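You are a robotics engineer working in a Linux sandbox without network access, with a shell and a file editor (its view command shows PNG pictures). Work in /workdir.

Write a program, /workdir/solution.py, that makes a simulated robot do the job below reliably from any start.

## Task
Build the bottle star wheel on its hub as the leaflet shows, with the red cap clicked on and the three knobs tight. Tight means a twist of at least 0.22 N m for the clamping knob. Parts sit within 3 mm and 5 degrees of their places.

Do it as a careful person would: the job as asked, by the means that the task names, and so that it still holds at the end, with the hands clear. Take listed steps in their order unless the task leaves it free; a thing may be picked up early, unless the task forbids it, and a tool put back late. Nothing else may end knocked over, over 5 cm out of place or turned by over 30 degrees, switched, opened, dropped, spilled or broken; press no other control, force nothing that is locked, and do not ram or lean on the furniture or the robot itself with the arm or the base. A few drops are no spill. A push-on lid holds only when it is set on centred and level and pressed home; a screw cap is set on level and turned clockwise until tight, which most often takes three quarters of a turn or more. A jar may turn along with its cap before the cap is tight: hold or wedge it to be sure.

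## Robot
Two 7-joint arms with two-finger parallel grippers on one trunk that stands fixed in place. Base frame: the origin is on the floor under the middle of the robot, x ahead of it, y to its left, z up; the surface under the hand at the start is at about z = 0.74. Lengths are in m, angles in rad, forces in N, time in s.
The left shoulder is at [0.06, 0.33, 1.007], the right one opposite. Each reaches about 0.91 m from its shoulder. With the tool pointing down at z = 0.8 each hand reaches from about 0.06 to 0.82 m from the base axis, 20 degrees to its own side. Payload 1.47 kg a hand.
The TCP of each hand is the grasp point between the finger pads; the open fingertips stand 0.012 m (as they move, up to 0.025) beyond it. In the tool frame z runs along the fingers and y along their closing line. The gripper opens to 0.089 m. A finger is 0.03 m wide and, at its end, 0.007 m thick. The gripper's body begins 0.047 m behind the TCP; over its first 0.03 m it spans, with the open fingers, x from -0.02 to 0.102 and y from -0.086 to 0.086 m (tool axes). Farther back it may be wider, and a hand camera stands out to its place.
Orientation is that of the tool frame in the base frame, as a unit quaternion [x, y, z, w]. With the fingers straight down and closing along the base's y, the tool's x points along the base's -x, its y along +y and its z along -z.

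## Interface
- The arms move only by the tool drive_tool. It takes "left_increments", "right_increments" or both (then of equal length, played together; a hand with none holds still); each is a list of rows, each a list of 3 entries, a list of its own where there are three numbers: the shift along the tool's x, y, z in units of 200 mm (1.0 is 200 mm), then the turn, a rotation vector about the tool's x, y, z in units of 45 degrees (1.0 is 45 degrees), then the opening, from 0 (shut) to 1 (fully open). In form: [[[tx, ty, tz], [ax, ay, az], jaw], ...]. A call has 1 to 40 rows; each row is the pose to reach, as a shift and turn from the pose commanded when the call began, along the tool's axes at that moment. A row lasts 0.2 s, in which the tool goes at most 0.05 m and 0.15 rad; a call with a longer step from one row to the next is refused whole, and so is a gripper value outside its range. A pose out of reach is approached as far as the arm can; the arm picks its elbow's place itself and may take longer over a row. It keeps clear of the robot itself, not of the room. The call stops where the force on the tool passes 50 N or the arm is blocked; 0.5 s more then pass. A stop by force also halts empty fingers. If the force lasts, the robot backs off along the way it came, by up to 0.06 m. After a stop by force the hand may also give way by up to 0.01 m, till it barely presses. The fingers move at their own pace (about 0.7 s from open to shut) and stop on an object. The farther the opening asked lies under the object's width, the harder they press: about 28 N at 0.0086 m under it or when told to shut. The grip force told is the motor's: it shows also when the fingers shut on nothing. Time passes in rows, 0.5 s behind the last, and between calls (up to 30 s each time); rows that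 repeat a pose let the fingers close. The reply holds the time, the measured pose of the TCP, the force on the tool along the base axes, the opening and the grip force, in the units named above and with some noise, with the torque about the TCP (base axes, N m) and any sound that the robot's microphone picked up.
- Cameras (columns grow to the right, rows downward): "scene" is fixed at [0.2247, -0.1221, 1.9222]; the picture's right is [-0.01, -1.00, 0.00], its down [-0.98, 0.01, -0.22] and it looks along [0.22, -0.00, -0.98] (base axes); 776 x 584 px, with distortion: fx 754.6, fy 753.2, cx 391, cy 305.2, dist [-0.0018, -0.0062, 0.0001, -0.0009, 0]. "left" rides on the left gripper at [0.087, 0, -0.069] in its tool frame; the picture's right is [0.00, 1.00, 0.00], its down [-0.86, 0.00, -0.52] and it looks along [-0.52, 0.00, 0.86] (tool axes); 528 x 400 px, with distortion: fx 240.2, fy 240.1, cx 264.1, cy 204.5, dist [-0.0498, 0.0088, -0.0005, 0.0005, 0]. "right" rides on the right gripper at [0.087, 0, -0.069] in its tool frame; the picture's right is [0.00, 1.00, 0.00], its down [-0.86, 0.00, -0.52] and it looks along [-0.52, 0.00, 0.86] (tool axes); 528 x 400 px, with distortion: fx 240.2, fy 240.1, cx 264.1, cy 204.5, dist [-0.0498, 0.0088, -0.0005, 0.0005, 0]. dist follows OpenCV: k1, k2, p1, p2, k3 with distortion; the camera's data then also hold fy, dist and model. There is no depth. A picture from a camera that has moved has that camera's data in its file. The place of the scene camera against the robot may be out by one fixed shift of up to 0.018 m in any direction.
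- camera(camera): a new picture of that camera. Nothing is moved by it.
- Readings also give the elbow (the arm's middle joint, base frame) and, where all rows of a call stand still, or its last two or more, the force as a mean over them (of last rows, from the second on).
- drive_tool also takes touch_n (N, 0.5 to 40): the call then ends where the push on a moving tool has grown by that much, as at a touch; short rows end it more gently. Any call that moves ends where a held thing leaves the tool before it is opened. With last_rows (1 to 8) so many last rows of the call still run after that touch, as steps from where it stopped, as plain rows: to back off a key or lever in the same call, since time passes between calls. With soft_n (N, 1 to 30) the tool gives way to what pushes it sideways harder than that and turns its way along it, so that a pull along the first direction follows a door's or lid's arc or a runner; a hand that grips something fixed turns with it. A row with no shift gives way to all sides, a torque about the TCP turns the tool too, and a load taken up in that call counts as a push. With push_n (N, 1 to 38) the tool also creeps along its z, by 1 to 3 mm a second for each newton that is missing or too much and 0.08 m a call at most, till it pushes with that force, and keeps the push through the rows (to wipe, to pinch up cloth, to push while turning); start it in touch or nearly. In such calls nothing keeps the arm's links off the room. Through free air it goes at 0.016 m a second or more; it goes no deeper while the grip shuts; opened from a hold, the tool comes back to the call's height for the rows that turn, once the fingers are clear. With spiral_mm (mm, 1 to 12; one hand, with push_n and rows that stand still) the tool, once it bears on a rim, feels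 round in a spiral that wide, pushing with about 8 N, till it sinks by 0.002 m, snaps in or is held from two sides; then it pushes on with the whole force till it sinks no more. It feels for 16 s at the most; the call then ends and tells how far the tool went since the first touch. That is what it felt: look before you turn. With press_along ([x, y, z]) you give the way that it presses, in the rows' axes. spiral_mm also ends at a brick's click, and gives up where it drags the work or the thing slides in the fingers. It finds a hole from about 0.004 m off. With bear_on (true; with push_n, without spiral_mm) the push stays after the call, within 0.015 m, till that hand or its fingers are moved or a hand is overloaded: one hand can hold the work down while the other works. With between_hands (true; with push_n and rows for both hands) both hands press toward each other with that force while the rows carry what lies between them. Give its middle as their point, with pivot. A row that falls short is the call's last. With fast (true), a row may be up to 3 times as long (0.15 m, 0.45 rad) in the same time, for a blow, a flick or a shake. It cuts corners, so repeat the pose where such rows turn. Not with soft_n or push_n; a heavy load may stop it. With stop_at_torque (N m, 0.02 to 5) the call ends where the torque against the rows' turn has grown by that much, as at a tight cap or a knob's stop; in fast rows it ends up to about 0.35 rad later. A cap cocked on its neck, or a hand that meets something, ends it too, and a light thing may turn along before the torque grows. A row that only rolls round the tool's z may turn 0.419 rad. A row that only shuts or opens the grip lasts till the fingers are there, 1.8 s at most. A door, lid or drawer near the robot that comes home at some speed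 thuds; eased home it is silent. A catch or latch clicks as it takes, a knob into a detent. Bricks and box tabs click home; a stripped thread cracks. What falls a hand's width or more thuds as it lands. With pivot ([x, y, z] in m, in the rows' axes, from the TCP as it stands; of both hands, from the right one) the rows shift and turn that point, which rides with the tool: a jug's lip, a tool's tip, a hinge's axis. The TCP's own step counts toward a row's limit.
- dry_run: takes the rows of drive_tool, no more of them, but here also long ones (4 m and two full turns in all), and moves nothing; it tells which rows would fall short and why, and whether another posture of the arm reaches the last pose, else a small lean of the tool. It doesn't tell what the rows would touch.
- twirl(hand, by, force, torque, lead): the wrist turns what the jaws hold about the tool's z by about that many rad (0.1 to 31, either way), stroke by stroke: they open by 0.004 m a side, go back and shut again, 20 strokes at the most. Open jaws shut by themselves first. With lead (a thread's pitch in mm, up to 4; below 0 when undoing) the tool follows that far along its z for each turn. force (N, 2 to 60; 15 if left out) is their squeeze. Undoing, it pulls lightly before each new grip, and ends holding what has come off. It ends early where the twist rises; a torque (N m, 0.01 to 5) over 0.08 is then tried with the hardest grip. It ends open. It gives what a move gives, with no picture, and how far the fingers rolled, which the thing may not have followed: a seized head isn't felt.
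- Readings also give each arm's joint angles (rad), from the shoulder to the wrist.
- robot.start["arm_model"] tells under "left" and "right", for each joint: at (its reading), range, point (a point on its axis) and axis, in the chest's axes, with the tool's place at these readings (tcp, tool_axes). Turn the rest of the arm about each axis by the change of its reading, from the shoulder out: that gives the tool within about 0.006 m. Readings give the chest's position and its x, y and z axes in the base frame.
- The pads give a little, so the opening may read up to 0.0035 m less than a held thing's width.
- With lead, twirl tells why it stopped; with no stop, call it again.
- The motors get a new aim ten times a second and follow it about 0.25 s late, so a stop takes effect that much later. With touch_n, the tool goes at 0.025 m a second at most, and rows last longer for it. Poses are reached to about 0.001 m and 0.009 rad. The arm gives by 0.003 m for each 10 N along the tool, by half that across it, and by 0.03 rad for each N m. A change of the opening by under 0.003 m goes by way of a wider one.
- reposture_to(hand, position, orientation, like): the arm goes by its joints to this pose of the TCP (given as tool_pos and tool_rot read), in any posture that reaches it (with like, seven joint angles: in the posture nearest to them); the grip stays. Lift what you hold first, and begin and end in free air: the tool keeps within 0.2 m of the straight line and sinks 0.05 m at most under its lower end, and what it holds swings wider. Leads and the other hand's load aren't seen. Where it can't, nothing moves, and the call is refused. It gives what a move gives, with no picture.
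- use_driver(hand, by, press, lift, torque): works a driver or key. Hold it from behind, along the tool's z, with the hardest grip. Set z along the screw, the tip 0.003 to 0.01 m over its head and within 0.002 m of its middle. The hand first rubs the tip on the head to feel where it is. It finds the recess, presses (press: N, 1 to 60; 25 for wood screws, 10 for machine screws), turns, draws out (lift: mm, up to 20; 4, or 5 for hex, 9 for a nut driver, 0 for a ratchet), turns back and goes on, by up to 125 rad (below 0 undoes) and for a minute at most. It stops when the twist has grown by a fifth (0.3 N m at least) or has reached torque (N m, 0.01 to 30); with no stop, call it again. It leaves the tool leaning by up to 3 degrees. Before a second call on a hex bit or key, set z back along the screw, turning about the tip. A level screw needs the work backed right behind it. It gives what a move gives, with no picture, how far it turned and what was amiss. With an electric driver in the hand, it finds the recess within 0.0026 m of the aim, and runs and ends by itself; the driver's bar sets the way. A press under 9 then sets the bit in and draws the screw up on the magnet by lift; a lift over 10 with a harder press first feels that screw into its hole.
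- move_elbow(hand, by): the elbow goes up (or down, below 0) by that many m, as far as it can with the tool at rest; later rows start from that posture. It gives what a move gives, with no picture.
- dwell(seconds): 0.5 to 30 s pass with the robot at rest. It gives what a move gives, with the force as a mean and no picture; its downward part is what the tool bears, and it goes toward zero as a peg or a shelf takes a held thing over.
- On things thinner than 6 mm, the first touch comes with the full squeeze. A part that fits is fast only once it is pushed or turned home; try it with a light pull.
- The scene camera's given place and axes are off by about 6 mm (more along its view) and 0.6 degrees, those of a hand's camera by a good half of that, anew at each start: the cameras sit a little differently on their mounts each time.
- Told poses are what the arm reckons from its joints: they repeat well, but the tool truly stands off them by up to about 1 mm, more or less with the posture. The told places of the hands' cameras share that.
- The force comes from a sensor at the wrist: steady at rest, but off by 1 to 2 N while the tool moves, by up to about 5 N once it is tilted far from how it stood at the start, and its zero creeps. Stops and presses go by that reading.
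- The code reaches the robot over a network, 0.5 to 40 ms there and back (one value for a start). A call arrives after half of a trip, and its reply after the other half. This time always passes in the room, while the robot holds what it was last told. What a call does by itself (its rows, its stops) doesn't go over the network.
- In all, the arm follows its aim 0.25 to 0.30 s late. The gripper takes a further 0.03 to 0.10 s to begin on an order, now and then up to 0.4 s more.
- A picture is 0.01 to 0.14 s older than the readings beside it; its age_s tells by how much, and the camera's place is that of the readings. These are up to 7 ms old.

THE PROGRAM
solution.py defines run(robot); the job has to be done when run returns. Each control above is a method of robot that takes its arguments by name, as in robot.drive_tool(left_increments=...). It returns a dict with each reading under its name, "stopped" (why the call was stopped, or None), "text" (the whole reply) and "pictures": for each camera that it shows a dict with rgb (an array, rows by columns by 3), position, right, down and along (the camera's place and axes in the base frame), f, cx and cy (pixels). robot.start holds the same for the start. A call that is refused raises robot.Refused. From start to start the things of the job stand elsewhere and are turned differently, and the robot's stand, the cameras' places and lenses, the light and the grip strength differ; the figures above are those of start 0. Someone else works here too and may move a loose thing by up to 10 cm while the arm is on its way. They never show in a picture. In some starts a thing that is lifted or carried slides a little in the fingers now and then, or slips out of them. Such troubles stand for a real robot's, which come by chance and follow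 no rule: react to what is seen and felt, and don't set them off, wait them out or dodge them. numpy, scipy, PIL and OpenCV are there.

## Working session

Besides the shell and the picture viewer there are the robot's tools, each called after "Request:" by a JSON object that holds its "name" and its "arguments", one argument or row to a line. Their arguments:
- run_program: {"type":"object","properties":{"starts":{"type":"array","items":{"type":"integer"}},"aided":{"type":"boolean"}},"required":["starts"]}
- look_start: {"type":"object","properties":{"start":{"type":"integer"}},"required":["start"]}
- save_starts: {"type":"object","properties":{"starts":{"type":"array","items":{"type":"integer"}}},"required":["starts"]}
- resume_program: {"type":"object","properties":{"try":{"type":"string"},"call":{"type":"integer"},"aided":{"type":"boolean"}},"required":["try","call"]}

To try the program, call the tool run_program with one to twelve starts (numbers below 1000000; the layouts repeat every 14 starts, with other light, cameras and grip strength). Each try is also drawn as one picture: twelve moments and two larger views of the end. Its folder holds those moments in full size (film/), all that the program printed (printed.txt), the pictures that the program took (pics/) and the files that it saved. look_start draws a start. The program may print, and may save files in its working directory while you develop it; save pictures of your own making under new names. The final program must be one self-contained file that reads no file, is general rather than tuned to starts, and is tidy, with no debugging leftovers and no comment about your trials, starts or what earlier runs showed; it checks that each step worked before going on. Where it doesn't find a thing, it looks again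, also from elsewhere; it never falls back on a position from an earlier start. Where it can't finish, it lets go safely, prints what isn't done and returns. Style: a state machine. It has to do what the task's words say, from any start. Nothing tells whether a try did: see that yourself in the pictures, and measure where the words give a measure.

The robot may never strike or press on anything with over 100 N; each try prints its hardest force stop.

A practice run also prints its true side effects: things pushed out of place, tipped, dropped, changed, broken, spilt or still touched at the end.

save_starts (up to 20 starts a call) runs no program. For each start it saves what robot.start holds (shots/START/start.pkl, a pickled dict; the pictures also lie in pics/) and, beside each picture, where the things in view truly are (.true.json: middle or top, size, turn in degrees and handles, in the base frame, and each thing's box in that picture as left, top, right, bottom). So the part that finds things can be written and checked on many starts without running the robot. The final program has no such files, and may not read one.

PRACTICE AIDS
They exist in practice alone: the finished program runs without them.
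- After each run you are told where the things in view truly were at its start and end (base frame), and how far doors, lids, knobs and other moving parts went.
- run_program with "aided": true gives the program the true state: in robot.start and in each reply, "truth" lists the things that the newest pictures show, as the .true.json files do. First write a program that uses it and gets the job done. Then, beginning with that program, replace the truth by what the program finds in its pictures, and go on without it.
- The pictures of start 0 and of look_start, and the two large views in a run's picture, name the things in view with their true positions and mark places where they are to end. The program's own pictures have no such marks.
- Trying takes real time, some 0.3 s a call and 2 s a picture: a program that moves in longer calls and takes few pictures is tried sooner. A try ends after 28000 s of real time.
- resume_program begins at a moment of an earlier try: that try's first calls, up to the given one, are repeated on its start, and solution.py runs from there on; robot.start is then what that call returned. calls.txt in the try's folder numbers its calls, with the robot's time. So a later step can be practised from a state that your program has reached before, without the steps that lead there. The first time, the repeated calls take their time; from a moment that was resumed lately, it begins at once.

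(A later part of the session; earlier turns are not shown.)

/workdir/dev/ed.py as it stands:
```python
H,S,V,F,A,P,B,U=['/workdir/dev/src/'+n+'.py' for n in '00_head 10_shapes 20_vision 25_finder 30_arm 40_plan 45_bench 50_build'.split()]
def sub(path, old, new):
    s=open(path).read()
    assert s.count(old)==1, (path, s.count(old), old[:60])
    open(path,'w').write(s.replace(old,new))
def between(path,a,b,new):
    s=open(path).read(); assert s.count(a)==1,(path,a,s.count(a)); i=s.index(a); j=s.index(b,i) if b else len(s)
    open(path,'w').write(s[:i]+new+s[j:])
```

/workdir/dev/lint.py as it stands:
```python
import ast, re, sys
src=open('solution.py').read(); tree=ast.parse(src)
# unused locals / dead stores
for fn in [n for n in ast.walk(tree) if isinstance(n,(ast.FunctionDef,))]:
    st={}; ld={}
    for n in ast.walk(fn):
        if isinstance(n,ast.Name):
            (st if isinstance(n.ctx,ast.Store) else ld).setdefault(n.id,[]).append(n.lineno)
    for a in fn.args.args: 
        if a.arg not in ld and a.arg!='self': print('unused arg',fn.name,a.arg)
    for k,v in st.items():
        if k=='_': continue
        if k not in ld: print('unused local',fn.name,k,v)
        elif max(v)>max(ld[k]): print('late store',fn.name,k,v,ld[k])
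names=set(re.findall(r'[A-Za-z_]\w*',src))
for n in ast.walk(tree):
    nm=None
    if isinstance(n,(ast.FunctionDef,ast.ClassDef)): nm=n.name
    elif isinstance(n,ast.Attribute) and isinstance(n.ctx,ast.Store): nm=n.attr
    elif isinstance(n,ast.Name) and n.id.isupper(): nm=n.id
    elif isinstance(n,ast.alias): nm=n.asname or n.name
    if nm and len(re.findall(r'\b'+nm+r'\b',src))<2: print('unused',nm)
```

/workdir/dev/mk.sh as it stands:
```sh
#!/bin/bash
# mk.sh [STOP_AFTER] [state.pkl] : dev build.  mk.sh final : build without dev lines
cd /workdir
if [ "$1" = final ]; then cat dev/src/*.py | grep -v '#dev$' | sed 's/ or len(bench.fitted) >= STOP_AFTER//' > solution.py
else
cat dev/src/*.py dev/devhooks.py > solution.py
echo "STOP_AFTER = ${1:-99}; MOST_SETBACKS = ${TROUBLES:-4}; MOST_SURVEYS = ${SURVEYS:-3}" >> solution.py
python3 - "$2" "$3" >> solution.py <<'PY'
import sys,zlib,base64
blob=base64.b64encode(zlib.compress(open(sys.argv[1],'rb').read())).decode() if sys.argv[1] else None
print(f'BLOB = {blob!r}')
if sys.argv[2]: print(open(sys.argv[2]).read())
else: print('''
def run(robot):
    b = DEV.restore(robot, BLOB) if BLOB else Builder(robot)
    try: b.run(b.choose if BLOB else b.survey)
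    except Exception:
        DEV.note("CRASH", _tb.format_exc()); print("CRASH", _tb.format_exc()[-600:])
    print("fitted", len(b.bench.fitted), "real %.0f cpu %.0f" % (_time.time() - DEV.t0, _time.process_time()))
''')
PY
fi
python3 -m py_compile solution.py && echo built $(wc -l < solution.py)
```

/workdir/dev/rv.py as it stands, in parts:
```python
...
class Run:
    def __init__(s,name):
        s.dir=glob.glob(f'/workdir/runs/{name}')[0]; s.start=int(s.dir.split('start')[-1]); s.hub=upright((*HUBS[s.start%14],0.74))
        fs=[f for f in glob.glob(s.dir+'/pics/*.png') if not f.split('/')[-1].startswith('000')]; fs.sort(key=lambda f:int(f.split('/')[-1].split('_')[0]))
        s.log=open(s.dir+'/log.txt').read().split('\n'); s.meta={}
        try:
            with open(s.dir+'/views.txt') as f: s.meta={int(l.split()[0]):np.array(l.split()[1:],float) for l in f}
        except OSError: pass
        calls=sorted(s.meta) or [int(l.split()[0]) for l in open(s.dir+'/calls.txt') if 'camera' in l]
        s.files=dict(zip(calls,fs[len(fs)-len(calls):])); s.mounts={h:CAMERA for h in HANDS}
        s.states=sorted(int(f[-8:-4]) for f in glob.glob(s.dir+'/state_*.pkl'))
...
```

```bash
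cd /workdir; python3 /tmp/e.py && dev/mk.sh final && python3 dev/lint.py | grep unused; rm -rf dev/src_033; cp -r dev/src dev/src_033; cp solution.py dev/final_033.py; python3 -c "
for s in range(98,112): print(s, s%14, end='; ')"
```

```text
built 2276
unused local explain covered [802, 810]
unused local explain plain [802, 811]
unused local explain taken [802, 804]
98 0; 99 1; 100 2; 101 3; 102 4; 103 5; 104 6; 105 7; 106 8; 107 9; 108 10; 109 11; 110 12; 111 13; 
```

Request:
{"name": "run_program", "arguments": {
  "starts": [98,99,100,101,102,103,104]
}}

```text
start 98: the program ran to its end; ended at 1658 s after 732 calls; force stops 0; side effects: none; picture: runs/033_start98/film.png
truly, at the start (base frame, m): star plate middle [0.575, 0.12, 0.764], turned -82.0 degrees; star plate middle [0.563, -0.515, 0.759], turned 3.0 degrees; pocket pad middle [0.294, 0.261, 0.775], turned 25.0 degrees; pocket pad middle [0.412, 0.122, 0.775], turned 61.0 degrees; pocket pad middle [0.662, -0.117, 0.775], turned -179.0 degrees; pocket pad middle [0.379, 0.334, 0.775], turned -129.0 degrees; pocket pad middle [0.534, 0.349, 0.775], turned 40.0 degrees; pocket pad middle [0.338, 0.136, 0.764], turned -10.0 degrees; spacer middle [0.412, -0.121, 0.755], turned 177.0 degrees; brass washer middle [0.33, -0.067, 0.759], turned -90.0 degrees; spacer middle [0.433, -0.279, 0.755], turned 146.0 degrees; brass washer middle [0.33, -0.12, 0.759], turned -90.0 degrees; spacer middle [0.42, -0.042, 0.755], turned -51.0 degrees; brass washer middle [0.33, -0.173, 0.759], turned -90.0 degrees; clamp disc middle [0.407, -0.549, 0.75], turned -76.0 degrees; clamping knob middle [0.638, -0.048, 0.76], turned -178.0 degrees
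truly, at the end (base frame, m): star plate middle [0.53, -0.15, 0.781], turned -90.0 degrees; star plate middle [0.53, -0.15, 0.823], turned -90.0 degrees; pocket pad middle [0.47, -0.115, 0.81], turned 150.0 degrees; pocket pad middle [0.53, -0.08, 0.81], turned 90.0 degrees; pocket pad middle [0.591, -0.115, 0.81], turned 30.0 degrees; pocket pad middle [0.591, -0.185, 0.81], turned -30.0 degrees; pocket pad middle [0.47, -0.186, 0.81], turned -149.0 degrees; pocket pad middle [0.531, -0.22, 0.81], turned -90.0 degrees; brass washer middle [0.509, -0.187, 0.836], turned -93.0 degrees; brass washer middle [0.509, -0.114, 0.836], turned -78.0 degrees; brass washer middle [0.572, -0.15, 0.836], turned -94.0 degrees; clamp disc middle [0.53, -0.15, 0.839], turned -90.0 degrees; clamping knob middle [0.572, -0.15, 0.858], turned 152.0 degrees; clamping knob middle [0.509, -0.114, 0.858], turned 88.0 degrees; clamping knob middle [0.509, -0.186, 0.858], turned 26.0 degrees; shaft cap middle [0.53, -0.15, 0.858], turned -46.0 degrees
The star wheel is built.

start 99: the program ran to its end; ended at 1547 s after 672 calls; force stops 0; side effects: none; picture: runs/033_start99/film.png
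truly, at the start (base frame, m): star plate middle [0.575, 0.02, 0.764], turned -82.0 degrees; star plate middle [0.542, -0.529, 0.764], turned -46.0 degrees; pocket pad middle [0.498, 0.167, 0.775], turned -73.0 degrees; pocket pad middle [0.289, 0.141, 0.775], turned -51.0 degrees; pocket pad middle [0.506, 0.237, 0.775], turned 55.0 degrees; pocket pad middle [0.427, 0.241, 0.775], turned 1.0 degrees; pocket pad middle [0.382, 0.011, 0.75], turned 3.0 degrees; pocket pad middle [0.372, 0.329, 0.775], turned -5.0 degrees; spacer middle [0.419, -0.097, 0.755], turned 15.0 degrees; brass washer middle [0.33, -0.167, 0.759], turned -90.0 degrees; spacer middle [0.383, 0.091, 0.759], turned -2.0 degrees; brass washer middle [0.33, -0.22, 0.759], turned -90.0 degrees; spacer middle [0.544, -0.141, 0.755], turned 161.0 degrees; brass washer middle [0.33, -0.273, 0.759], turned -90.0 degrees; clamp disc middle [0.474, -0.637, 0.75], turned -120.0 degrees; clamping knob middle [0.408, -0.182, 0.76], turned -34.0 degrees
truly, at the end (base frame, m): star plate middle [0.53, -0.25, 0.781], turned -90.0 degrees; star plate middle [0.53, -0.25, 0.823], turned -30.0 degrees; pocket pad middle [0.591, -0.215, 0.81], turned 31.0 degrees; pocket pad middle [0.531, -0.18, 0.81], turned 90.0 degrees; pocket pad middle [0.469, -0.215, 0.81], turned 150.0 degrees; pocket pad middle [0.47, -0.285, 0.81], turned -151.0 degrees; pocket pad middle [0.591, -0.285, 0.81], turned -30.0 degrees; brass washer middle [0.509, -0.286, 0.836], turned -90.0 degrees; brass washer middle [0.509, -0.213, 0.836], turned -75.0 degrees; brass washer middle [0.572, -0.25, 0.836], turned -90.0 degrees; clamp disc middle [0.53, -0.25, 0.839], turned -90.0 degrees; clamping knob middle [0.572, -0.25, 0.858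], turned -93.0 degrees; clamping knob middle [0.509, -0.213, 0.858], turned -158.0 degrees; clamping knob middle [0.509, -0.286, 0.858], turned 141.0 degrees; shaft cap middle [0.53, -0.25, 0.858], turned -169.0 degrees
The star wheel is built.

start 100: the program ran to its end; ended at 1451 s after 642 calls; force stops 0; side effects: none; picture: runs/033_start100/film.png
truly, at the start (base frame, m): star plate middle [0.575, 0.22, 0.764], turned -82.0 degrees; star plate middle [0.577, -0.253, 0.762], turned 175.0 degrees; pocket pad middle [0.519, 0.428, 0.775], turned -29.0 degrees; pocket pad middle [0.394, 0.126, 0.775], turned -5.0 degrees; pocket pad middle [0.521, 0.042, 0.775], turned 18.0 degrees; pocket pad middle [0.465, 0.286, 0.751], turned 52.0 degrees; pocket pad middle [0.421, 0.457, 0.775], turned 107.0 degrees; pocket pad middle [0.415, 0.082, 0.775], turned -113.0 degrees; spacer middle [0.385, 0.203, 0.755], turned 87.0 degrees; brass washer middle [0.33, 0.033, 0.759], turned -90.0 degrees; spacer middle [0.295, 0.156, 0.755], turned -125.0 degrees; brass washer middle [0.33, -0.02, 0.759], turned -90.0 degrees; spacer middle [0.415, -0.265, 0.755], turned 146.0 degrees; brass washer middle [0.33, -0.073, 0.759], turned -90.0 degrees; clamp disc middle [0.517, -0.57, 0.75], turned -28.0 degrees; clamping knob middle [0.406, -0.05, 0.76], turned -68.0 degrees
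truly, at the end (base frame, m): star plate middle [0.53, -0.05, 0.823], turned -90.0 degrees; star plate middle [0.53, -0.05, 0.781], turned -150.0 degrees; pocket pad middle [0.469, -0.084, 0.81], turned -150.0 degrees; pocket pad middle [0.469, -0.015, 0.81], turned 151.0 degrees; pocket pad middle [0.53, 0.02, 0.81], turned 91.0 degrees; pocket pad middle [0.59, -0.084, 0.81], turned -30.0 degrees; pocket pad middle [0.529, -0.119, 0.81], turned -91.0 degrees; pocket pad middle [0.59, -0.014, 0.81], turned 31.0 degrees; brass washer middle [0.509, -0.086, 0.836], turned -97.0 degrees; brass washer middle [0.509, -0.013, 0.836], turned -76.0 degrees; brass washer middle [0.572, -0.05, 0.836], turned -101.0 degrees; clamp disc middle [0.53, -0.049, 0.839], turned -30.0 degrees; clamping knob middle [0.509, -0.013, 0.858], turned -95.0 degrees; clamping knob middle [0.572, -0.05, 0.858], turned 30.0 degrees; clamping knob middle [0.509, -0.086, 0.858], turned -156.0 degrees; shaft cap middle [0.53, -0.05, 0.858], turned 127.0 degrees
The star wheel is built.

start 101: the program ran to its end; ended at 1601 s after 750 calls; force stops 0; side effects: none; picture: runs/033_start101/film.png
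truly, at the start (base frame, m): star plate middle [0.575, 0.12, 0.764], turned -82.0 degrees; star plate middle [0.503, -0.609, 0.75], turned 90.0 degrees; pocket pad middle [0.297, 0.277, 0.775], turned 116.0 degrees; pocket pad middle [0.378, 0.434, 0.775], turned -157.0 degrees; pocket pad middle [0.426, -0.071, 0.775], turned -72.0 degrees; pocket pad middle [0.598, 0.384, 0.775], turned -171.0 degrees; pocket pad middle [0.586, 0.281, 0.775], turned 94.0 degrees; pocket pad middle [0.435, -0.028, 0.775], turned 99.0 degrees; spacer middle [0.587, 0.325, 0.755], turned 10.0 degrees; brass washer middle [0.33, -0.067, 0.759], turned -90.0 degrees; spacer middle [0.484, -0.216, 0.765], turned 177.0 degrees; brass washer middle [0.33, -0.12, 0.759], turned -90.0 degrees; spacer middle [0.487, -0.037, 0.755], turned -102.0 degrees; brass washer middle [0.33, -0.173, 0.759], turned -90.0 degrees; clamp disc middle [0.402, -0.568, 0.75], turned -102.0 degrees; clamping knob middle [0.387, -0.377, 0.76], turned -103.0 degrees
truly, at the end (base frame, m): star plate middle [0.53, -0.15, 0.781], turned -90.0 degrees; star plate middle [0.53, -0.15, 0.823], turned 150.0 degrees; pocket pad middle [0.469, -0.115, 0.81], turned 150.0 degrees; pocket pad middle [0.591, -0.184, 0.81], turned -30.0 degrees; pocket pad middle [0.529, -0.08, 0.81], turned 90.0 degrees; pocket pad middle [0.53, -0.22, 0.81], turned -90.0 degrees; pocket pad middle [0.469, -0.184, 0.81], turned -150.0 degrees; pocket pad middle [0.59, -0.114, 0.81], turned 30.0 degrees; spacer middle [0.509, -0.187, 0.802], turned 11.0 degrees; brass washer middle [0.509, -0.186, 0.836], turned -99.0 degrees; brass washer middle [0.509, -0.114, 0.836], turned -97.0 degrees; spacer middle [0.509, -0.113, 0.802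], turned -64.0 degrees; brass washer middle [0.572, -0.15, 0.836], turned -91.0 degrees; clamp disc middle [0.53, -0.15, 0.839], turned -90.0 degrees; clamping knob middle [0.509, -0.113, 0.858], turned -154.0 degrees; clamping knob middle [0.509, -0.186, 0.858], turned -161.0 degrees
Setback: the knob is not where it was.
The star wheel is built.

start 102: the program ran to its end; ended at 1491 s after 653 calls; force stops 0; side effects: none; picture: runs/033_start102/film.png
truly, at the start (base frame, m): star plate middle [0.575, 0.12, 0.764], turned -82.0 degrees; star plate middle [0.554, -0.356, 0.762], turned 156.0 degrees; pocket pad middle [0.539, 0.294, 0.775], turned -9.0 degrees; pocket pad middle [0.276, 0.056, 0.775], turned -72.0 degrees; pocket pad middle [0.295, 0.195, 0.775], turned -23.0 degrees; pocket pad middle [0.473, 0.351, 0.775], turned 63.0 degrees; pocket pad middle [0.443, -0.033, 0.775], turned -78.0 degrees; pocket pad middle [0.391, -0.154, 0.775], turned -161.0 degrees; spacer middle [0.545, -0.034, 0.755], turned -157.0 degrees; brass washer middle [0.33, -0.067, 0.759], turned -90.0 degrees; spacer middle [0.351, 0.083, 0.763], turned -115.0 degrees; brass washer middle [0.33, -0.12, 0.759], turned -90.0 degrees; spacer middle [0.402, 0.074, 0.755], turned -63.0 degrees; brass washer middle [0.33, -0.173, 0.759], turned -90.0 degrees; clamp disc middle [0.378, -0.633, 0.75], turned -176.0 degrees; clamping knob middle [0.433, -0.09, 0.76], turned 153.0 degrees
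truly, at the end (base frame, m): star plate middle [0.53, -0.15, 0.823], turned -90.0 degrees; star plate middle [0.53, -0.15, 0.781], turned 150.0 degrees; pocket pad middle [0.531, -0.22, 0.81], turned -90.0 degrees; pocket pad middle [0.469, -0.115, 0.81], turned 151.0 degrees; pocket pad middle [0.47, -0.185, 0.81], turned -150.0 degrees; pocket pad middle [0.591, -0.185, 0.81], turned -29.0 degrees; pocket pad middle [0.53, -0.08, 0.81], turned 90.0 degrees; pocket pad middle [0.591, -0.115, 0.81], turned 30.0 degrees; brass washer middle [0.572, -0.15, 0.836], turned -88.0 degrees; brass washer middle [0.509, -0.186, 0.836], turned -103.0 degrees; brass washer middle [0.508, -0.113, 0.836], turned -80.0 degrees; clamp disc middle [0.53, -0.15, 0.839], turned -150.0 degrees; clamping knob middle [0.509, -0.186, 0.858], turned 147.0 degrees; clamping knob middle [0.509, -0.113, 0.858], turned -33.0 degrees; clamping knob middle [0.572, -0.15, 0.858], turned 86.0 degrees; shaft cap middle [0.53, -0.15, 0.858], turned 53.0 degrees
The star wheel is built.

start 103: the program ran to its end; ended at 1529 s after 672 calls; force stops 0; side effects: none; picture: runs/033_start103/film.png
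truly, at the start (base frame, m): star plate middle [0.625, 0.27, 0.764], turned -82.0 degrees; star plate middle [0.659, -0.353, 0.759], turned -92.0 degrees; pocket pad middle [0.438, 0.549, 0.775], turned -11.0 degrees; pocket pad middle [0.43, 0.245, 0.775], turned 135.0 degrees; pocket pad middle [0.447, -0.016, 0.775], turned -165.0 degrees; pocket pad middle [0.435, 0.192, 0.775], turned 8.0 degrees; pocket pad middle [0.576, 0.47, 0.775], turned -144.0 degrees; pocket pad middle [0.579, 0.417, 0.775], turned 58.0 degrees; spacer middle [0.437, 0.095, 0.755], turned -74.0 degrees; brass washer middle [0.38, 0.083, 0.759], turned -90.0 degrees; spacer middle [0.501, 0.431, 0.755], turned 166.0 degrees; brass washer middle [0.38, 0.03, 0.759], turned -90.0 degrees; spacer middle [0.483, 0.098, 0.755], turned 118.0 degrees; brass washer middle [0.38, -0.023, 0.759], turned -90.0 degrees; clamp disc middle [0.417, -0.393, 0.75], turned -18.0 degrees; clamping knob middle [0.335, -0.061, 0.76], turned -13.0 degrees
truly, at the end (base frame, m): star plate middle [0.58, 0.0, 0.781], turned -90.0 degrees; star plate middle [0.58, 0.0, 0.823], turned -30.0 degrees; pocket pad middle [0.641, -0.035, 0.81], turned -30.0 degrees; pocket pad middle [0.52, -0.035, 0.81], turned -151.0 degrees; pocket pad middle [0.58, 0.07, 0.81], turned 90.0 degrees; pocket pad middle [0.52, 0.035, 0.81], turned 150.0 degrees; pocket pad middle [0.581, -0.07, 0.81], turned -89.0 degrees; pocket pad middle [0.641, 0.035, 0.81], turned 30.0 degrees; brass washer middle [0.559, -0.036, 0.836], turned -85.0 degrees; brass washer middle [0.559, 0.037, 0.836], turned -86.0 degrees; brass washer middle [0.622, 0.0, 0.836], turned -92.0 degrees; clamp disc middle [0.58, 0.0, 0.839], turned -30.0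 degrees; clamping knob middle [0.559, 0.036, 0.858], turned -34.0 degrees; clamping knob middle [0.559, -0.036, 0.858], turned 24.0 degrees; clamping knob middle [0.622, 0.0, 0.858], turned 92.0 degrees; shaft cap middle [0.58, 0.0, 0.858], turned 53.0 degrees
The star wheel is built.

start 104: the program ran to its end; ended at 1665 s after 754 calls; force stops 0; side effects: none; picture: runs/033_start104/film.png
truly, at the start (base frame, m): star plate middle [0.582, -0.01, 0.759], turned 163.0 degrees; star plate middle [0.556, -0.514, 0.761], turned -38.0 degrees; pocket pad middle [0.496, 0.156, 0.775], turned -7.0 degrees; pocket pad middle [0.587, 0.227, 0.775], turned -35.0 degrees; pocket pad middle [0.331, 0.186, 0.775], turned 143.0 degrees; pocket pad middle [0.584, 0.285, 0.775], turned -102.0 degrees; pocket pad middle [0.582, 0.163, 0.775], turned 169.0 degrees; pocket pad middle [0.471, 0.301, 0.775], turned -178.0 degrees; spacer middle [0.412, 0.201, 0.759], turned -116.0 degrees; brass washer middle [0.38, -0.117, 0.759], turned -90.0 degrees; spacer middle [0.434, -0.297, 0.749], turned 90.0 degrees; brass washer middle [0.38, -0.17, 0.759], turned -90.0 degrees; spacer middle [0.461, -0.288, 0.755], turned 18.0 degrees; brass washer middle [0.38, -0.223, 0.759], turned -90.0 degrees; clamp disc middle [0.435, -0.61, 0.75], turned -85.0 degrees; clamping knob middle [0.336, -0.345, 0.76], turned -102.0 degrees
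truly, at the end (base frame, m): star plate middle [0.581, -0.2, 0.781], turned 150.0 degrees; star plate middle [0.58, -0.2, 0.823], turned -30.0 degrees; pocket pad middle [0.52, -0.165, 0.81], turned 150.0 degrees; pocket pad middle [0.581, -0.27, 0.81], turned -89.0 degrees; pocket pad middle [0.581, -0.13, 0.81], turned 90.0 degrees; pocket pad middle [0.641, -0.235, 0.81], turned -29.0 degrees; brass washer middle [0.559, -0.236, 0.836], turned -79.0 degrees; brass washer middle [0.559, -0.164, 0.836], turned -82.0 degrees; brass washer middle [0.622, -0.2, 0.836], turned -98.0 degrees; clamp disc middle [0.58, -0.2, 0.839], turned -90.0 degrees; clamping knob middle [0.559, -0.236, 0.858], turned -155.0 degrees; clamping knob middle [0.559, -0.163, 0.858], turned -94.0 degrees; clamping knob middle [0.622, -0.2, 0.858], turned -29.0 degrees; shaft cap middle [0.58, -0.2, 0.858], turned -99.0 degrees
The star wheel is built.
```

```bash
cd /workdir; cmp solution.py dev/final_033.py && echo same; ls runs/033_start99 runs/033_start99/film; cat runs/033_start101/printed.txt
```

```text
same
runs/033_start99:
calls.txt
film
film.png
pics
printed.txt
solution.py

runs/033_start99/film:
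00_0s.png
01_38s.png
02_78s.png
03_135s.png
04_234s.png
05_330s.png
06_463s.png
07_650s.png
08_898s.png
09_1122s.png
10_1345s.png
11_1547s.png
Setback: the knob is not where it was.
The star wheel is built.
```

View /workdir/runs/033_start101/film.png

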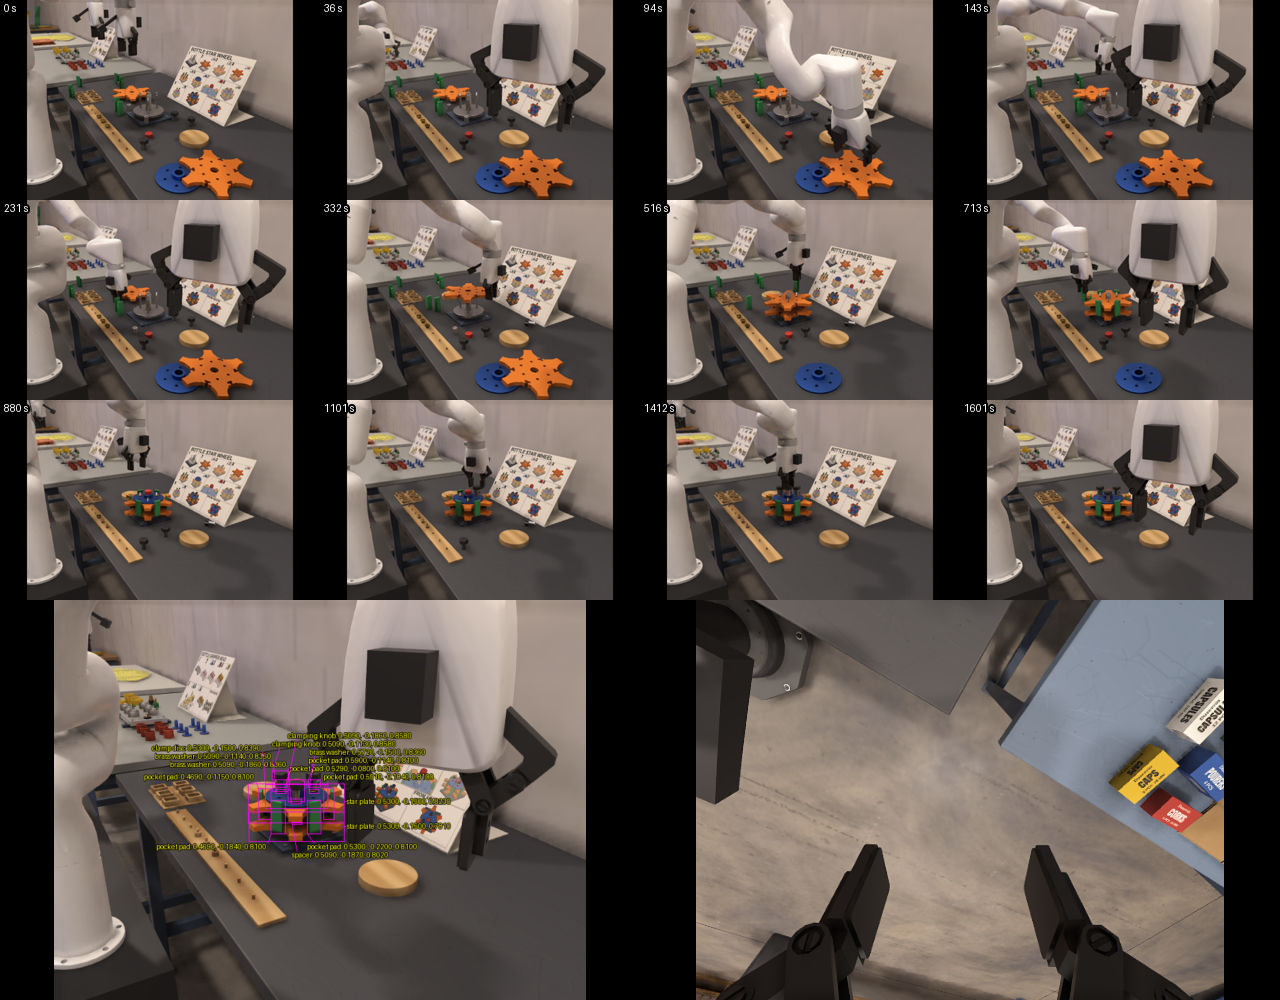

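```bash
cd /workdir; cat > dev/ends.py <<'EOF'
import sys,glob,cv2,numpy as np
tiles=[]
for run in sorted(glob.glob(sys.argv[1]), key=lambda p:int(p.split('start')[-1])):
    f=sorted(glob.glob(run+'/film/*.png'))[-1]; im=cv2.imread(f)
    hsv=cv2.cvtColor(im,cv2.COLOR_BGR2HSV); m=((hsv[...,0]>6)&(hsv[...,0]<14)&(hsv[...,1]>170)&(hsv[...,2]>120)).astype(np.float32)
    b=cv2.GaussianBlur(m,(0,0),im.shape[1]/30); y,x=np.unravel_index(b.argmax(),b.shape); r=im.shape[1]//8
    c=cv2.resize(im[max(0,y-r-r//5):y+r-r//5,max(0,x-r):x+r],(260,260),interpolation=cv2.INTER_CUBIC)
    p=sorted(glob.glob(run+'/pics/*.png'), key=lambda p:int(p.split('/')[-1].split('_')[0]))[-1]
    d=cv2.resize(cv2.imread(p),(343,260),interpolation=cv2.INTER_AREA)
    t=np.hstack([c,d]); cv2.putText(t,run.split('start')[-1],(4,20),0,0.7,(0,255,255),2); tiles.append(t)
if len(tiles)%2: tiles.append(0*tiles[0])
cv2.imwrite('view/ends.png',np.vstack([np.hstack(tiles[i:i+2]) for i in range(0,len(tiles),2)]))
EOF
python3 dev/ends.py 'runs/033_start*'; tail -5 runs/033_start99/calls.txt | cut -c1-250; grep -c twirl runs/033_start*/calls.txt
```

```text
668 1539.3 s drive_tool
669 1540.1 s drive_tool
670 1541.3 s drive_tool
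671 1542.5 s drive_tool
672 1547.0 s drive_tool
runs/033_start100/calls.txt:12
runs/033_start101/calls.txt:12
runs/033_start102/calls.txt:12
runs/033_start103/calls.txt:12
runs/033_start104/calls.txt:12
runs/033_start98/calls.txt:12
runs/033_start99/calls.txt:12
```

View /workdir/view/ends.png

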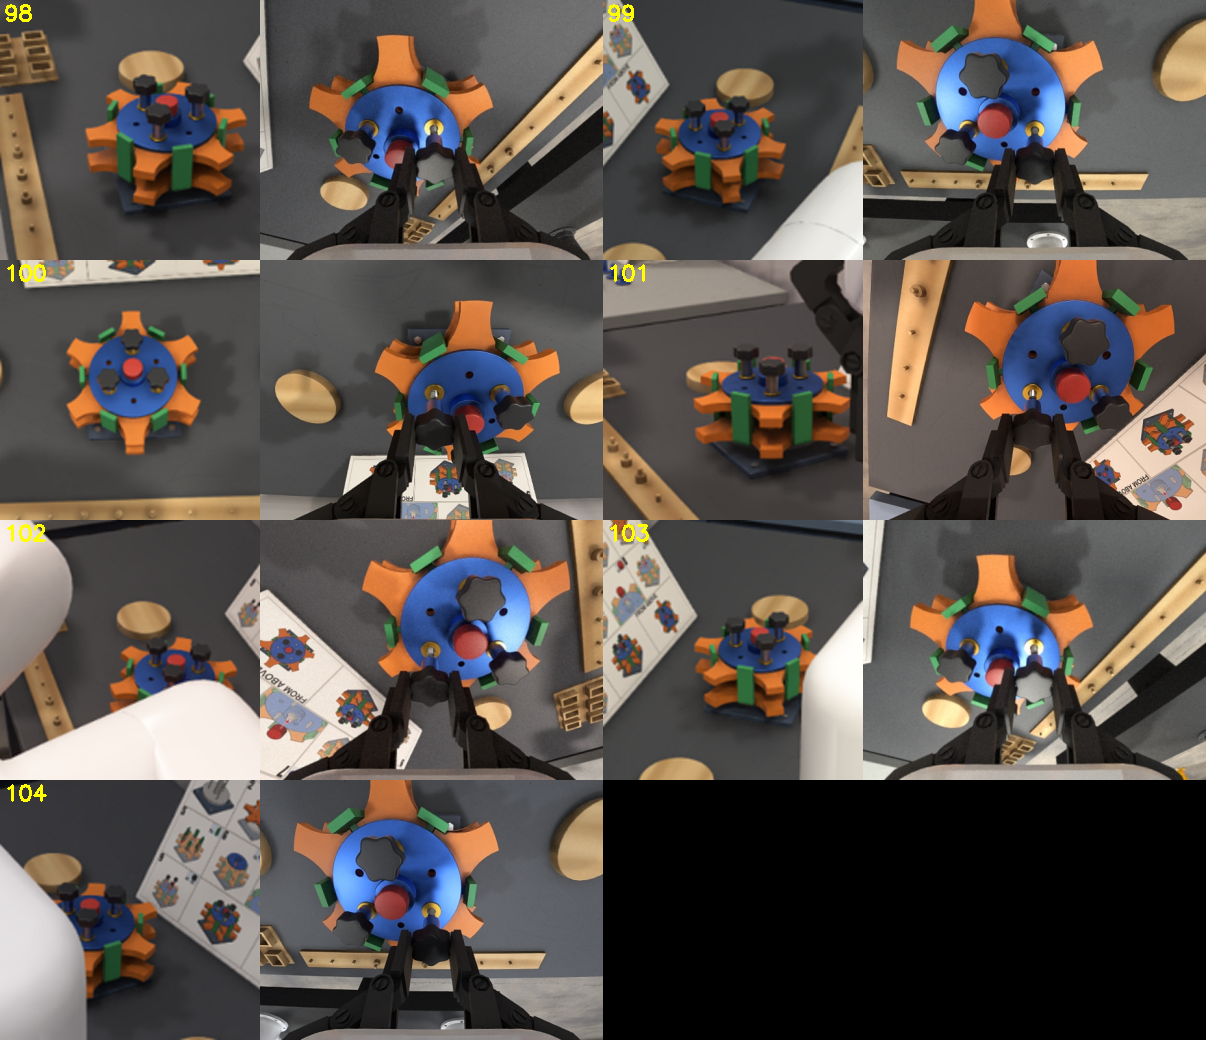

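Request:
{"name": "run_program", "arguments": {
  "starts": [105,106,107,108,109,110,111]
}}

```text
start 105: the program ran to its end; ended at 1588 s after 716 calls; force stops 0; side effects: none; picture: runs/034_start105/film.png
truly, at the start (base frame, m): star plate middle [0.575, 0.22, 0.764], turned -82.0 degrees; star plate middle [0.565, -0.415, 0.759], turned 67.0 degrees; pocket pad middle [0.537, 0.389, 0.775], turned -28.0 degrees; pocket pad middle [0.392, 0.13, 0.775], turned 118.0 degrees; pocket pad middle [0.285, 0.016, 0.775], turned 42.0 degrees; pocket pad middle [0.394, 0.187, 0.775], turned 146.0 degrees; pocket pad middle [0.375, 0.201, 0.755], turned -180.0 degrees; pocket pad middle [0.366, 0.456, 0.775], turned 115.0 degrees; spacer middle [0.287, 0.246, 0.755], turned -170.0 degrees; brass washer middle [0.33, 0.033, 0.759], turned -90.0 degrees; spacer middle [0.437, -0.029, 0.755], turned -56.0 degrees; brass washer middle [0.33, -0.02, 0.759], turned -90.0 degrees; spacer middle [0.471, 0.072, 0.755], turned 128.0 degrees; brass washer middle [0.33, -0.073, 0.759], turned -90.0 degrees; clamp disc middle [0.453, -0.407, 0.75], turned -68.0 degrees; clamping knob middle [0.667, -0.092, 0.756], turned -107.0 degrees
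truly, at the end (base frame, m): star plate middle [0.53, -0.05, 0.781], turned -90.0 degrees; star plate middle [0.53, -0.05, 0.823], turned 90.0 degrees; pocket pad middle [0.469, -0.085, 0.81], turned -150.0 degrees; pocket pad middle [0.59, -0.015, 0.81], turned 30.0 degrees; pocket pad middle [0.53, 0.02, 0.81], turned 90.0 degrees; pocket pad middle [0.469, -0.014, 0.81], turned 150.0 degrees; pocket pad middle [0.59, -0.085, 0.81], turned -30.0 degrees; pocket pad middle [0.529, -0.12, 0.81], turned -90.0 degrees; brass washer middle [0.509, -0.086, 0.836], turned -96.0 degrees; brass washer middle [0.509, -0.013, 0.836], turned -94.0 degrees; brass washer middle [0.572, -0.05, 0.836], turned -102.0 degrees; clamp disc middle [0.53, -0.05, 0.839], turned -90.0 degrees; clamping knob middle [0.509, -0.086, 0.858], turned 25.0 degrees; clamping knob middle [0.572, -0.05, 0.858], turned -90.0 degrees; clamping knob middle [0.509, -0.013, 0.858], turned -93.0 degrees; shaft cap middle [0.53, -0.05, 0.858], turned -66.0 degrees
Setback: the pad is not where it was.
Setback: the red cap is not where it was.
The star wheel is built.

start 106: the program ran to its end; ended at 1515 s after 652 calls; force stops 0; side effects: none; picture: runs/034_start106/film.png
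truly, at the start (base frame, m): star plate middle [0.625, 0.22, 0.764], turned -82.0 degrees; star plate middle [0.518, -0.33, 0.759], turned 3.0 degrees; pocket pad middle [0.454, 0.038, 0.775], turned 32.0 degrees; pocket pad middle [0.456, 0.482, 0.775], turned -112.0 degrees; pocket pad middle [0.512, 0.466, 0.775], turned -147.0 degrees; pocket pad middle [0.673, 0.42, 0.775], turned 118.0 degrees; pocket pad middle [0.344, 0.231, 0.775], turned -113.0 degrees; pocket pad middle [0.355, 0.497, 0.775], turned -173.0 degrees; spacer middle [0.444, -0.029, 0.755], turned 88.0 degrees; brass washer middle [0.38, 0.033, 0.759], turned -90.0 degrees; spacer middle [0.33, 0.311, 0.755], turned 9.0 degrees; brass washer middle [0.38, -0.02, 0.759], turned -90.0 degrees; spacer middle [0.558, 0.062, 0.755], turned 154.0 degrees; brass washer middle [0.38, -0.073, 0.759], turned -90.0 degrees; clamp disc middle [0.535, -0.451, 0.75], turned -73.0 degrees; clamping knob middle [0.619, 0.04, 0.76], turned -140.0 degrees
truly, at the end (base frame, m): star plate middle [0.58, -0.05, 0.781], turned -90.0 degrees; star plate middle [0.58, -0.05, 0.823], turned -30.0 degrees; pocket pad middle [0.641, -0.015, 0.81], turned 30.0 degrees; pocket pad middle [0.581, -0.12, 0.81], turned -90.0 degrees; pocket pad middle [0.52, -0.085, 0.81], turned -149.0 degrees; pocket pad middle [0.519, -0.015, 0.81], turned 149.0 degrees; pocket pad middle [0.579, 0.02, 0.81], turned 90.0 degrees; pocket pad middle [0.641, -0.084, 0.81], turned -29.0 degrees; brass washer middle [0.559, -0.087, 0.836], turned -95.0 degrees; brass washer middle [0.559, -0.013, 0.836], turned -60.0 degrees; brass washer middle [0.622, -0.05, 0.836], turned -99.0 degrees; clamp disc middle [0.58, -0.05, 0.839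], turned -90.0 degrees; clamping knob middle [0.559, -0.013, 0.858], turned -154.0 degrees; clamping knob middle [0.559, -0.086, 0.858], turned -95.0 degrees; clamping knob middle [0.622, -0.05, 0.858], turned -150.0 degrees; shaft cap middle [0.58, -0.05, 0.858], turned 169.0 degrees
The star wheel is built.

start 107: the program ran to its end; ended at 1583 s after 719 calls; force stops 0; side effects: none; picture: runs/034_start107/film.png
truly, at the start (base frame, m): star plate middle [0.552, 0.387, 0.757], turned -178.0 degrees; star plate middle [0.531, -0.268, 0.764], turned -176.0 degrees; pocket pad middle [0.396, 0.558, 0.775], turned -145.0 degrees; pocket pad middle [0.417, 0.049, 0.775], turned 45.0 degrees; pocket pad middle [0.293, 0.296, 0.775], turned -46.0 degrees; pocket pad middle [0.408, 0.172, 0.775], turned 43.0 degrees; pocket pad middle [0.288, 0.367, 0.775], turned 55.0 degrees; pocket pad middle [0.492, 0.207, 0.775], turned -120.0 degrees; spacer middle [0.574, 0.153, 0.755], turned 147.0 degrees; brass washer middle [0.33, 0.083, 0.759], turned -90.0 degrees; spacer middle [0.341, 0.479, 0.755], turned 139.0 degrees; brass washer middle [0.33, 0.03, 0.759], turned -90.0 degrees; spacer middle [0.281, 0.176, 0.755], turned 135.0 degrees; brass washer middle [0.33, -0.023, 0.759], turned -90.0 degrees; clamp disc middle [0.334, -0.397, 0.75], turned -177.0 degrees; clamping knob middle [0.424, -0.057, 0.76], turned 115.0 degrees
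truly, at the end (base frame, m): star plate middle [0.53, 0.0, 0.823], turned 90.0 degrees; star plate middle [0.53, 0.0, 0.781], turned -150.0 degrees; pocket pad middle [0.53, -0.07, 0.81], turned -90.0 degrees; pocket pad middle [0.591, 0.035, 0.81], turned 30.0 degrees; pocket pad middle [0.47, -0.035, 0.81], turned -150.0 degrees; pocket pad middle [0.47, 0.035, 0.81], turned 150.0 degrees; pocket pad middle [0.591, -0.036, 0.81], turned -30.0 degrees; pocket pad middle [0.53, 0.07, 0.81], turned 90.0 degrees; brass washer middle [0.509, -0.036, 0.836], turned -96.0 degrees; spacer middle [0.509, -0.036, 0.802], turned 120.0 degrees; brass washer middle [0.509, 0.037, 0.836], turned -81.0 degrees; brass washer middle [0.572, 0.0, 0.836], turned -91.0 degrees; clamp disc middle [0.53, 0.0, 0.839], turned -150.0 degrees; clamping knob middle [0.509, -0.036, 0.858], turned 78.0 degrees; clamping knob middle [0.509, 0.037, 0.858], turned -100.0 degrees; clamping knob middle [0.572, 0.0, 0.858], turned 26.0 degrees
Setback: the left arm did not arrive: stopped in row 21 (left hand): the held thing left the tool; the commanded pose is now the measured one.
The star wheel is built.

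start 108: the program ran to its end; ended at 1661 s after 776 calls; force stops 0; side effects: none; picture: runs/034_start108/film.png
truly, at the start (base frame, m): star plate middle [0.581, 0.308, 0.76], turned 107.0 degrees; star plate middle [0.565, -0.403, 0.76], turned -16.0 degrees; pocket pad middle [0.396, 0.32, 0.779], turned -91.0 degrees; pocket pad middle [0.46, 0.484, 0.775], turned -134.0 degrees; pocket pad middle [0.54, 0.135, 0.775], turned 79.0 degrees; pocket pad middle [0.358, 0.487, 0.775], turned 178.0 degrees; pocket pad middle [0.406, 0.135, 0.775], turned 167.0 degrees; pocket pad middle [0.284, 0.488, 0.775], turned 3.0 degrees; spacer middle [0.48, 0.127, 0.755], turned 87.0 degrees; brass washer middle [0.33, 0.033, 0.759], turned -90.0 degrees; spacer middle [0.541, 0.06, 0.755], turned -4.0 degrees; brass washer middle [0.33, -0.02, 0.759], turned -90.0 degrees; spacer middle [0.523, -0.182, 0.755], turned 108.0 degrees; brass washer middle [0.33, -0.073, 0.759], turned -90.0 degrees; clamp disc middle [0.44, -0.387, 0.75], turned -97.0 degrees; clamping knob middle [0.43, 0.129, 0.756], turned -168.0 degrees
truly, at the end (base frame, m): star plate middle [0.53, -0.05, 0.823], turned 30.0 degrees; star plate middle [0.53, -0.05, 0.781], turned 30.0 degrees; pocket pad middle [0.47, -0.016, 0.81], turned 150.0 degrees; pocket pad middle [0.47, -0.086, 0.81], turned -150.0 degrees; pocket pad middle [0.591, -0.016, 0.81], turned 30.0 degrees; pocket pad middle [0.531, -0.12, 0.81], turned -89.0 degrees; pocket pad middle [0.531, 0.02, 0.81], turned 91.0 degrees; pocket pad middle [0.591, -0.085, 0.81], turned -30.0 degrees; brass washer middle [0.509, -0.086, 0.836], turned -122.0 degrees; brass washer middle [0.509, -0.014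, 0.836], turned -94.0 degrees; brass washer middle [0.572, -0.05, 0.836], turned -99.0 degrees; clamp disc middle [0.53, -0.05, 0.839], turned -90.0 degrees; clamping knob middle [0.572, -0.05, 0.858], turned -151.0 degrees; clamping knob middle [0.509, -0.086, 0.858], turned -97.0 degrees; clamping knob middle [0.509, -0.014, 0.858], turned -153.0 degrees; shaft cap middle [0.53, -0.05, 0.858], turned -94.0 degrees
The star wheel is built.

start 109: the program ran to its end; ended at 2006 s after 994 calls; force stops 0; side effects: none; picture: runs/034_start109/film.png
truly, at the start (base frame, m): star plate middle [0.483, 0.165, 0.764], turned -4.0 degrees; star plate middle [0.503, -0.281, 0.762], turned 102.0 degrees; pocket pad middle [0.338, 0.392, 0.775], turned 98.0 degrees; pocket pad middle [0.223, 0.206, 0.775], turned -175.0 degrees; pocket pad middle [0.432, 0.017, 0.775], turned -27.0 degrees; pocket pad middle [0.26, 0.414, 0.775], turned 177.0 degrees; pocket pad middle [0.34, 0.169, 0.775], turned -50.0 degrees; pocket pad middle [0.466, 0.375, 0.775], turned -10.0 degrees; spacer middle [0.26, 0.051, 0.763], turned 9.0 degrees; brass washer middle [0.28, -0.017, 0.759], turned -90.0 degrees; spacer middle [0.229, 0.28, 0.755], turned 133.0 degrees; brass washer middle [0.28, -0.07, 0.759], turned -90.0 degrees; spacer middle [0.239, -0.181, 0.755], turned -120.0 degrees; brass washer middle [0.28, -0.123, 0.759], turned -90.0 degrees; clamp disc middle [0.406, -0.558, 0.75], turned -98.0 degrees; clamping knob middle [0.336, 0.116, 0.76], turned 171.0 degrees
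truly, at the end (base frame, m): star plate middle [0.494, 0.175, 0.764], turned 4.0 degrees; star plate middle [0.48, -0.1, 0.781], turned 90.0 degrees; pocket pad middle [0.338, 0.392, 0.775], turned 98.0 degrees; pocket pad middle [0.223, 0.206, 0.775], turned -175.0 degrees; pocket pad middle [0.26, 0.414, 0.775], turned 177.0 degrees; pocket pad middle [0.34, 0.169, 0.775], turned -50.0 degrees; pocket pad middle [0.466, 0.375, 0.775], turned -10.0 degrees; spacer middle [0.522, -0.1, 0.802], turned 5.0 degrees; brass washer middle [0.28, -0.017, 0.759], turned -90.0 degrees; brass washer middle [0.28, -0.07, 0.759], turned -90.0 degrees; spacer middle [0.459, -0.064, 0.802], turned -117.0 degrees; brass washer middle [0.28, -0.123, 0.759], turned -90.0 degrees; clamping knob middle [0.336, 0.116, 0.76], turned 171.0 degrees; clamping knob middle [0.372, 0.04, 0.76], turned -103.0 degrees; screw cap box middle [0.305, -1.095, 0.758], turned -3.0 degrees
Setback: the left arm did not arrive: there is no way there.
Setback: the left arm did not arrive: there is no way there.
Setback: the left arm did not arrive: there is no way there.
Setback: the left arm did not arrive: there is no way there.
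Setback: the left arm did not arrive: there is no way there.
Setback: the left arm did not arrive: there is no way there.
Setback: the left arm did not arrive: there is no way there.
Setback: the left arm did not arrive: there is no way there.
Setback: the left arm did not arrive: there is no way there.
Setback: the left arm did not arrive: there is no way there.
Setback: the left arm did not arrive: there is no way there.
Setback: the left arm did not arrive: there is no way there.
Setback: the left arm did not arrive: there is no way there.
Setback: the left arm did not arrive: there is no way there.
Setback: the left arm did not arrive: there is no way there.
Setback: the left arm did not arrive: there is no way there.
Setback: the left arm did not arrive: there is no way there.
Setback: the left arm did not arrive: there is no way there.
Setback: the left arm did not arrive: there is no way there.
Setback: the left arm did not arrive: there is no way there.
Setback: the left arm did not arrive: there is no way there.
Setback: the left arm did not arrive: there is no way there.
Setback: the left arm did not arrive: there is no way there.
Setback: the left arm did not arrive: there is no way there.
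Setback: the left arm did not arrive: there is no way there.
Setback: the left arm did not arrive: there is no way there.
Setback: the left arm did not arrive: there is no way there.
Setback: the left arm did not arrive: there is no way there.
Setback: the left arm did not arrive: there is no way there.
Setback: the left arm did not arrive: there is no way there.
Not fitted: 1 x star plate, 1 x clamp disc, 1 x red cap, 6 x pad, 3 x washer, 3 x knob

start 110: the program ran to its end; ended at 1813 s after 832 calls; force stops 0; side effects: none; picture: runs/034_start110/film.png
truly, at the start (base frame, m): star plate middle [0.675, 0.12, 0.764], turned -82.0 degrees; star plate middle [0.68, -0.531, 0.757], turned 143.0 degrees; pocket pad middle [0.728, 0.272, 0.775], turned -11.0 degrees; pocket pad middle [0.512, -0.071, 0.775], turned 75.0 degrees; pocket pad middle [0.502, -0.131, 0.775], turned 149.0 degrees; pocket pad middle [0.424, 0.333, 0.775], turned -62.0 degrees; pocket pad middle [0.499, 0.002, 0.775], turned -160.0 degrees; pocket pad middle [0.758, -0.093, 0.775], turned 68.0 degrees; spacer middle [0.663, 0.276, 0.755], turned 90.0 degrees; brass washer middle [0.43, -0.067, 0.759], turned -90.0 degrees; spacer middle [0.477, -0.023, 0.749], turned -87.0 degrees; brass washer middle [0.43, -0.12, 0.759], turned -90.0 degrees; spacer middle [0.655, 0.33, 0.755], turned 45.0 degrees; brass washer middle [0.43, -0.173, 0.759], turned -90.0 degrees; clamp disc middle [0.49, -0.584, 0.75], turned 71.0 degrees; clamping knob middle [0.506, 0.096, 0.76], turned -96.0 degrees
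truly, at the end (base frame, m): star plate middle [0.63, -0.15, 0.781], turned -30.0 degrees; star plate middle [0.63, -0.15, 0.823], turned 150.0 degrees; pocket pad middle [0.69, -0.185, 0.81], turned -30.0 degrees; pocket pad middle [0.69, -0.115, 0.81], turned 30.0 degrees; pocket pad middle [0.569, -0.115, 0.81], turned 149.0 degrees; pocket pad middle [0.629, -0.22, 0.81], turned -90.0 degrees; pocket pad middle [0.569, -0.185, 0.81], turned -150.0 degrees; pocket pad middle [0.63, -0.08, 0.81], turned 90.0 degrees; spacer middle [0.609, -0.113, 0.802], turned 47.0 degrees; brass washer middle [0.609, -0.186, 0.836], turned -121.0 degrees; brass washer middle [0.609, -0.114, 0.836], turned -88.0 degrees; brass washer middle [0.672, -0.15, 0.836], turned -74.0 degrees; clamp disc middle [0.63, -0.15, 0.839], turned 90.0 degrees; clamping knob middle [0.609, -0.114, 0.858], turned -154.0 degrees; clamping knob middle [0.609, -0.186, 0.858], turned -30.0 degrees; clamping knob middle [0.672, -0.15, 0.858], turned 151.0 degrees
Setback: the spacer is not where it was.
Setback: the left arm did not arrive: stopped in row 9 (left hand): the held thing left the tool; the commanded pose is now the measured one.
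Setback: the pad is not where it was.
The star wheel is built.

start 111: the program ran to its end; ended at 1614 s after 705 calls; force stops 0; side effects: none; picture: runs/034_start111/film.png
truly, at the start (base frame, m): star plate middle [0.625, 0.07, 0.764], turned -82.0 degrees; star plate middle [0.536, -0.608, 0.75], turned -148.0 degrees; pocket pad middle [0.391, 0.329, 0.775], turned 66.0 degrees; pocket pad middle [0.458, -0.02, 0.775], turned 26.0 degrees; pocket pad middle [0.598, 0.231, 0.775], turned 10.0 degrees; pocket pad middle [0.468, 0.043, 0.775], turned 43.0 degrees; pocket pad middle [0.324, 0.14, 0.75], turned -21.0 degrees; pocket pad middle [0.523, 0.364, 0.775], turned -41.0 degrees; spacer middle [0.414, 0.129, 0.759], turned -97.0 degrees; brass washer middle [0.38, -0.117, 0.759], turned -90.0 degrees; spacer middle [0.685, -0.221, 0.755], turned -114.0 degrees; brass washer middle [0.38, -0.17, 0.759], turned -90.0 degrees; spacer middle [0.61, -0.322, 0.755], turned 42.0 degrees; brass washer middle [0.38, -0.223, 0.759], turned -90.0 degrees; clamp disc middle [0.446, -0.556, 0.75], turned -66.0 degrees; clamping knob middle [0.537, -0.378, 0.76], turned 14.0 degrees
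truly, at the end (base frame, m): star plate middle [0.58, -0.2, 0.781], turned -150.0 degrees; star plate middle [0.58, -0.2, 0.823], turned -90.0 degrees; pocket pad middle [0.581, -0.27, 0.81], turned -89.0 degrees; pocket pad middle [0.641, -0.165, 0.81], turned 30.0 degrees; pocket pad middle [0.519, -0.165, 0.81], turned 150.0 degrees; pocket pad middle [0.58, -0.13, 0.81], turned 90.0 degrees; pocket pad middle [0.52, -0.236, 0.81], turned -150.0 degrees; pocket pad middle [0.641, -0.234, 0.81], turned -30.0 degrees; brass washer middle [0.559, -0.236, 0.836], turned -99.0 degrees; brass washer middle [0.559, -0.164, 0.836], turned -82.0 degrees; brass washer middle [0.622, -0.2, 0.836], turned -126.0 degrees; clamp disc middle [0.58, -0.2, 0.839], turned -30.0 degrees; clamping knob middle [0.559, -0.236, 0.858], turned -34.0 degrees; clamping knob middle [0.622, -0.2, 0.858], turned -30.0 degrees; clamping knob middle [0.559, -0.163, 0.858], turned 28.0 degrees; shaft cap middle [0.58, -0.2, 0.858], turned -136.0 degrees
The star wheel is built.
```

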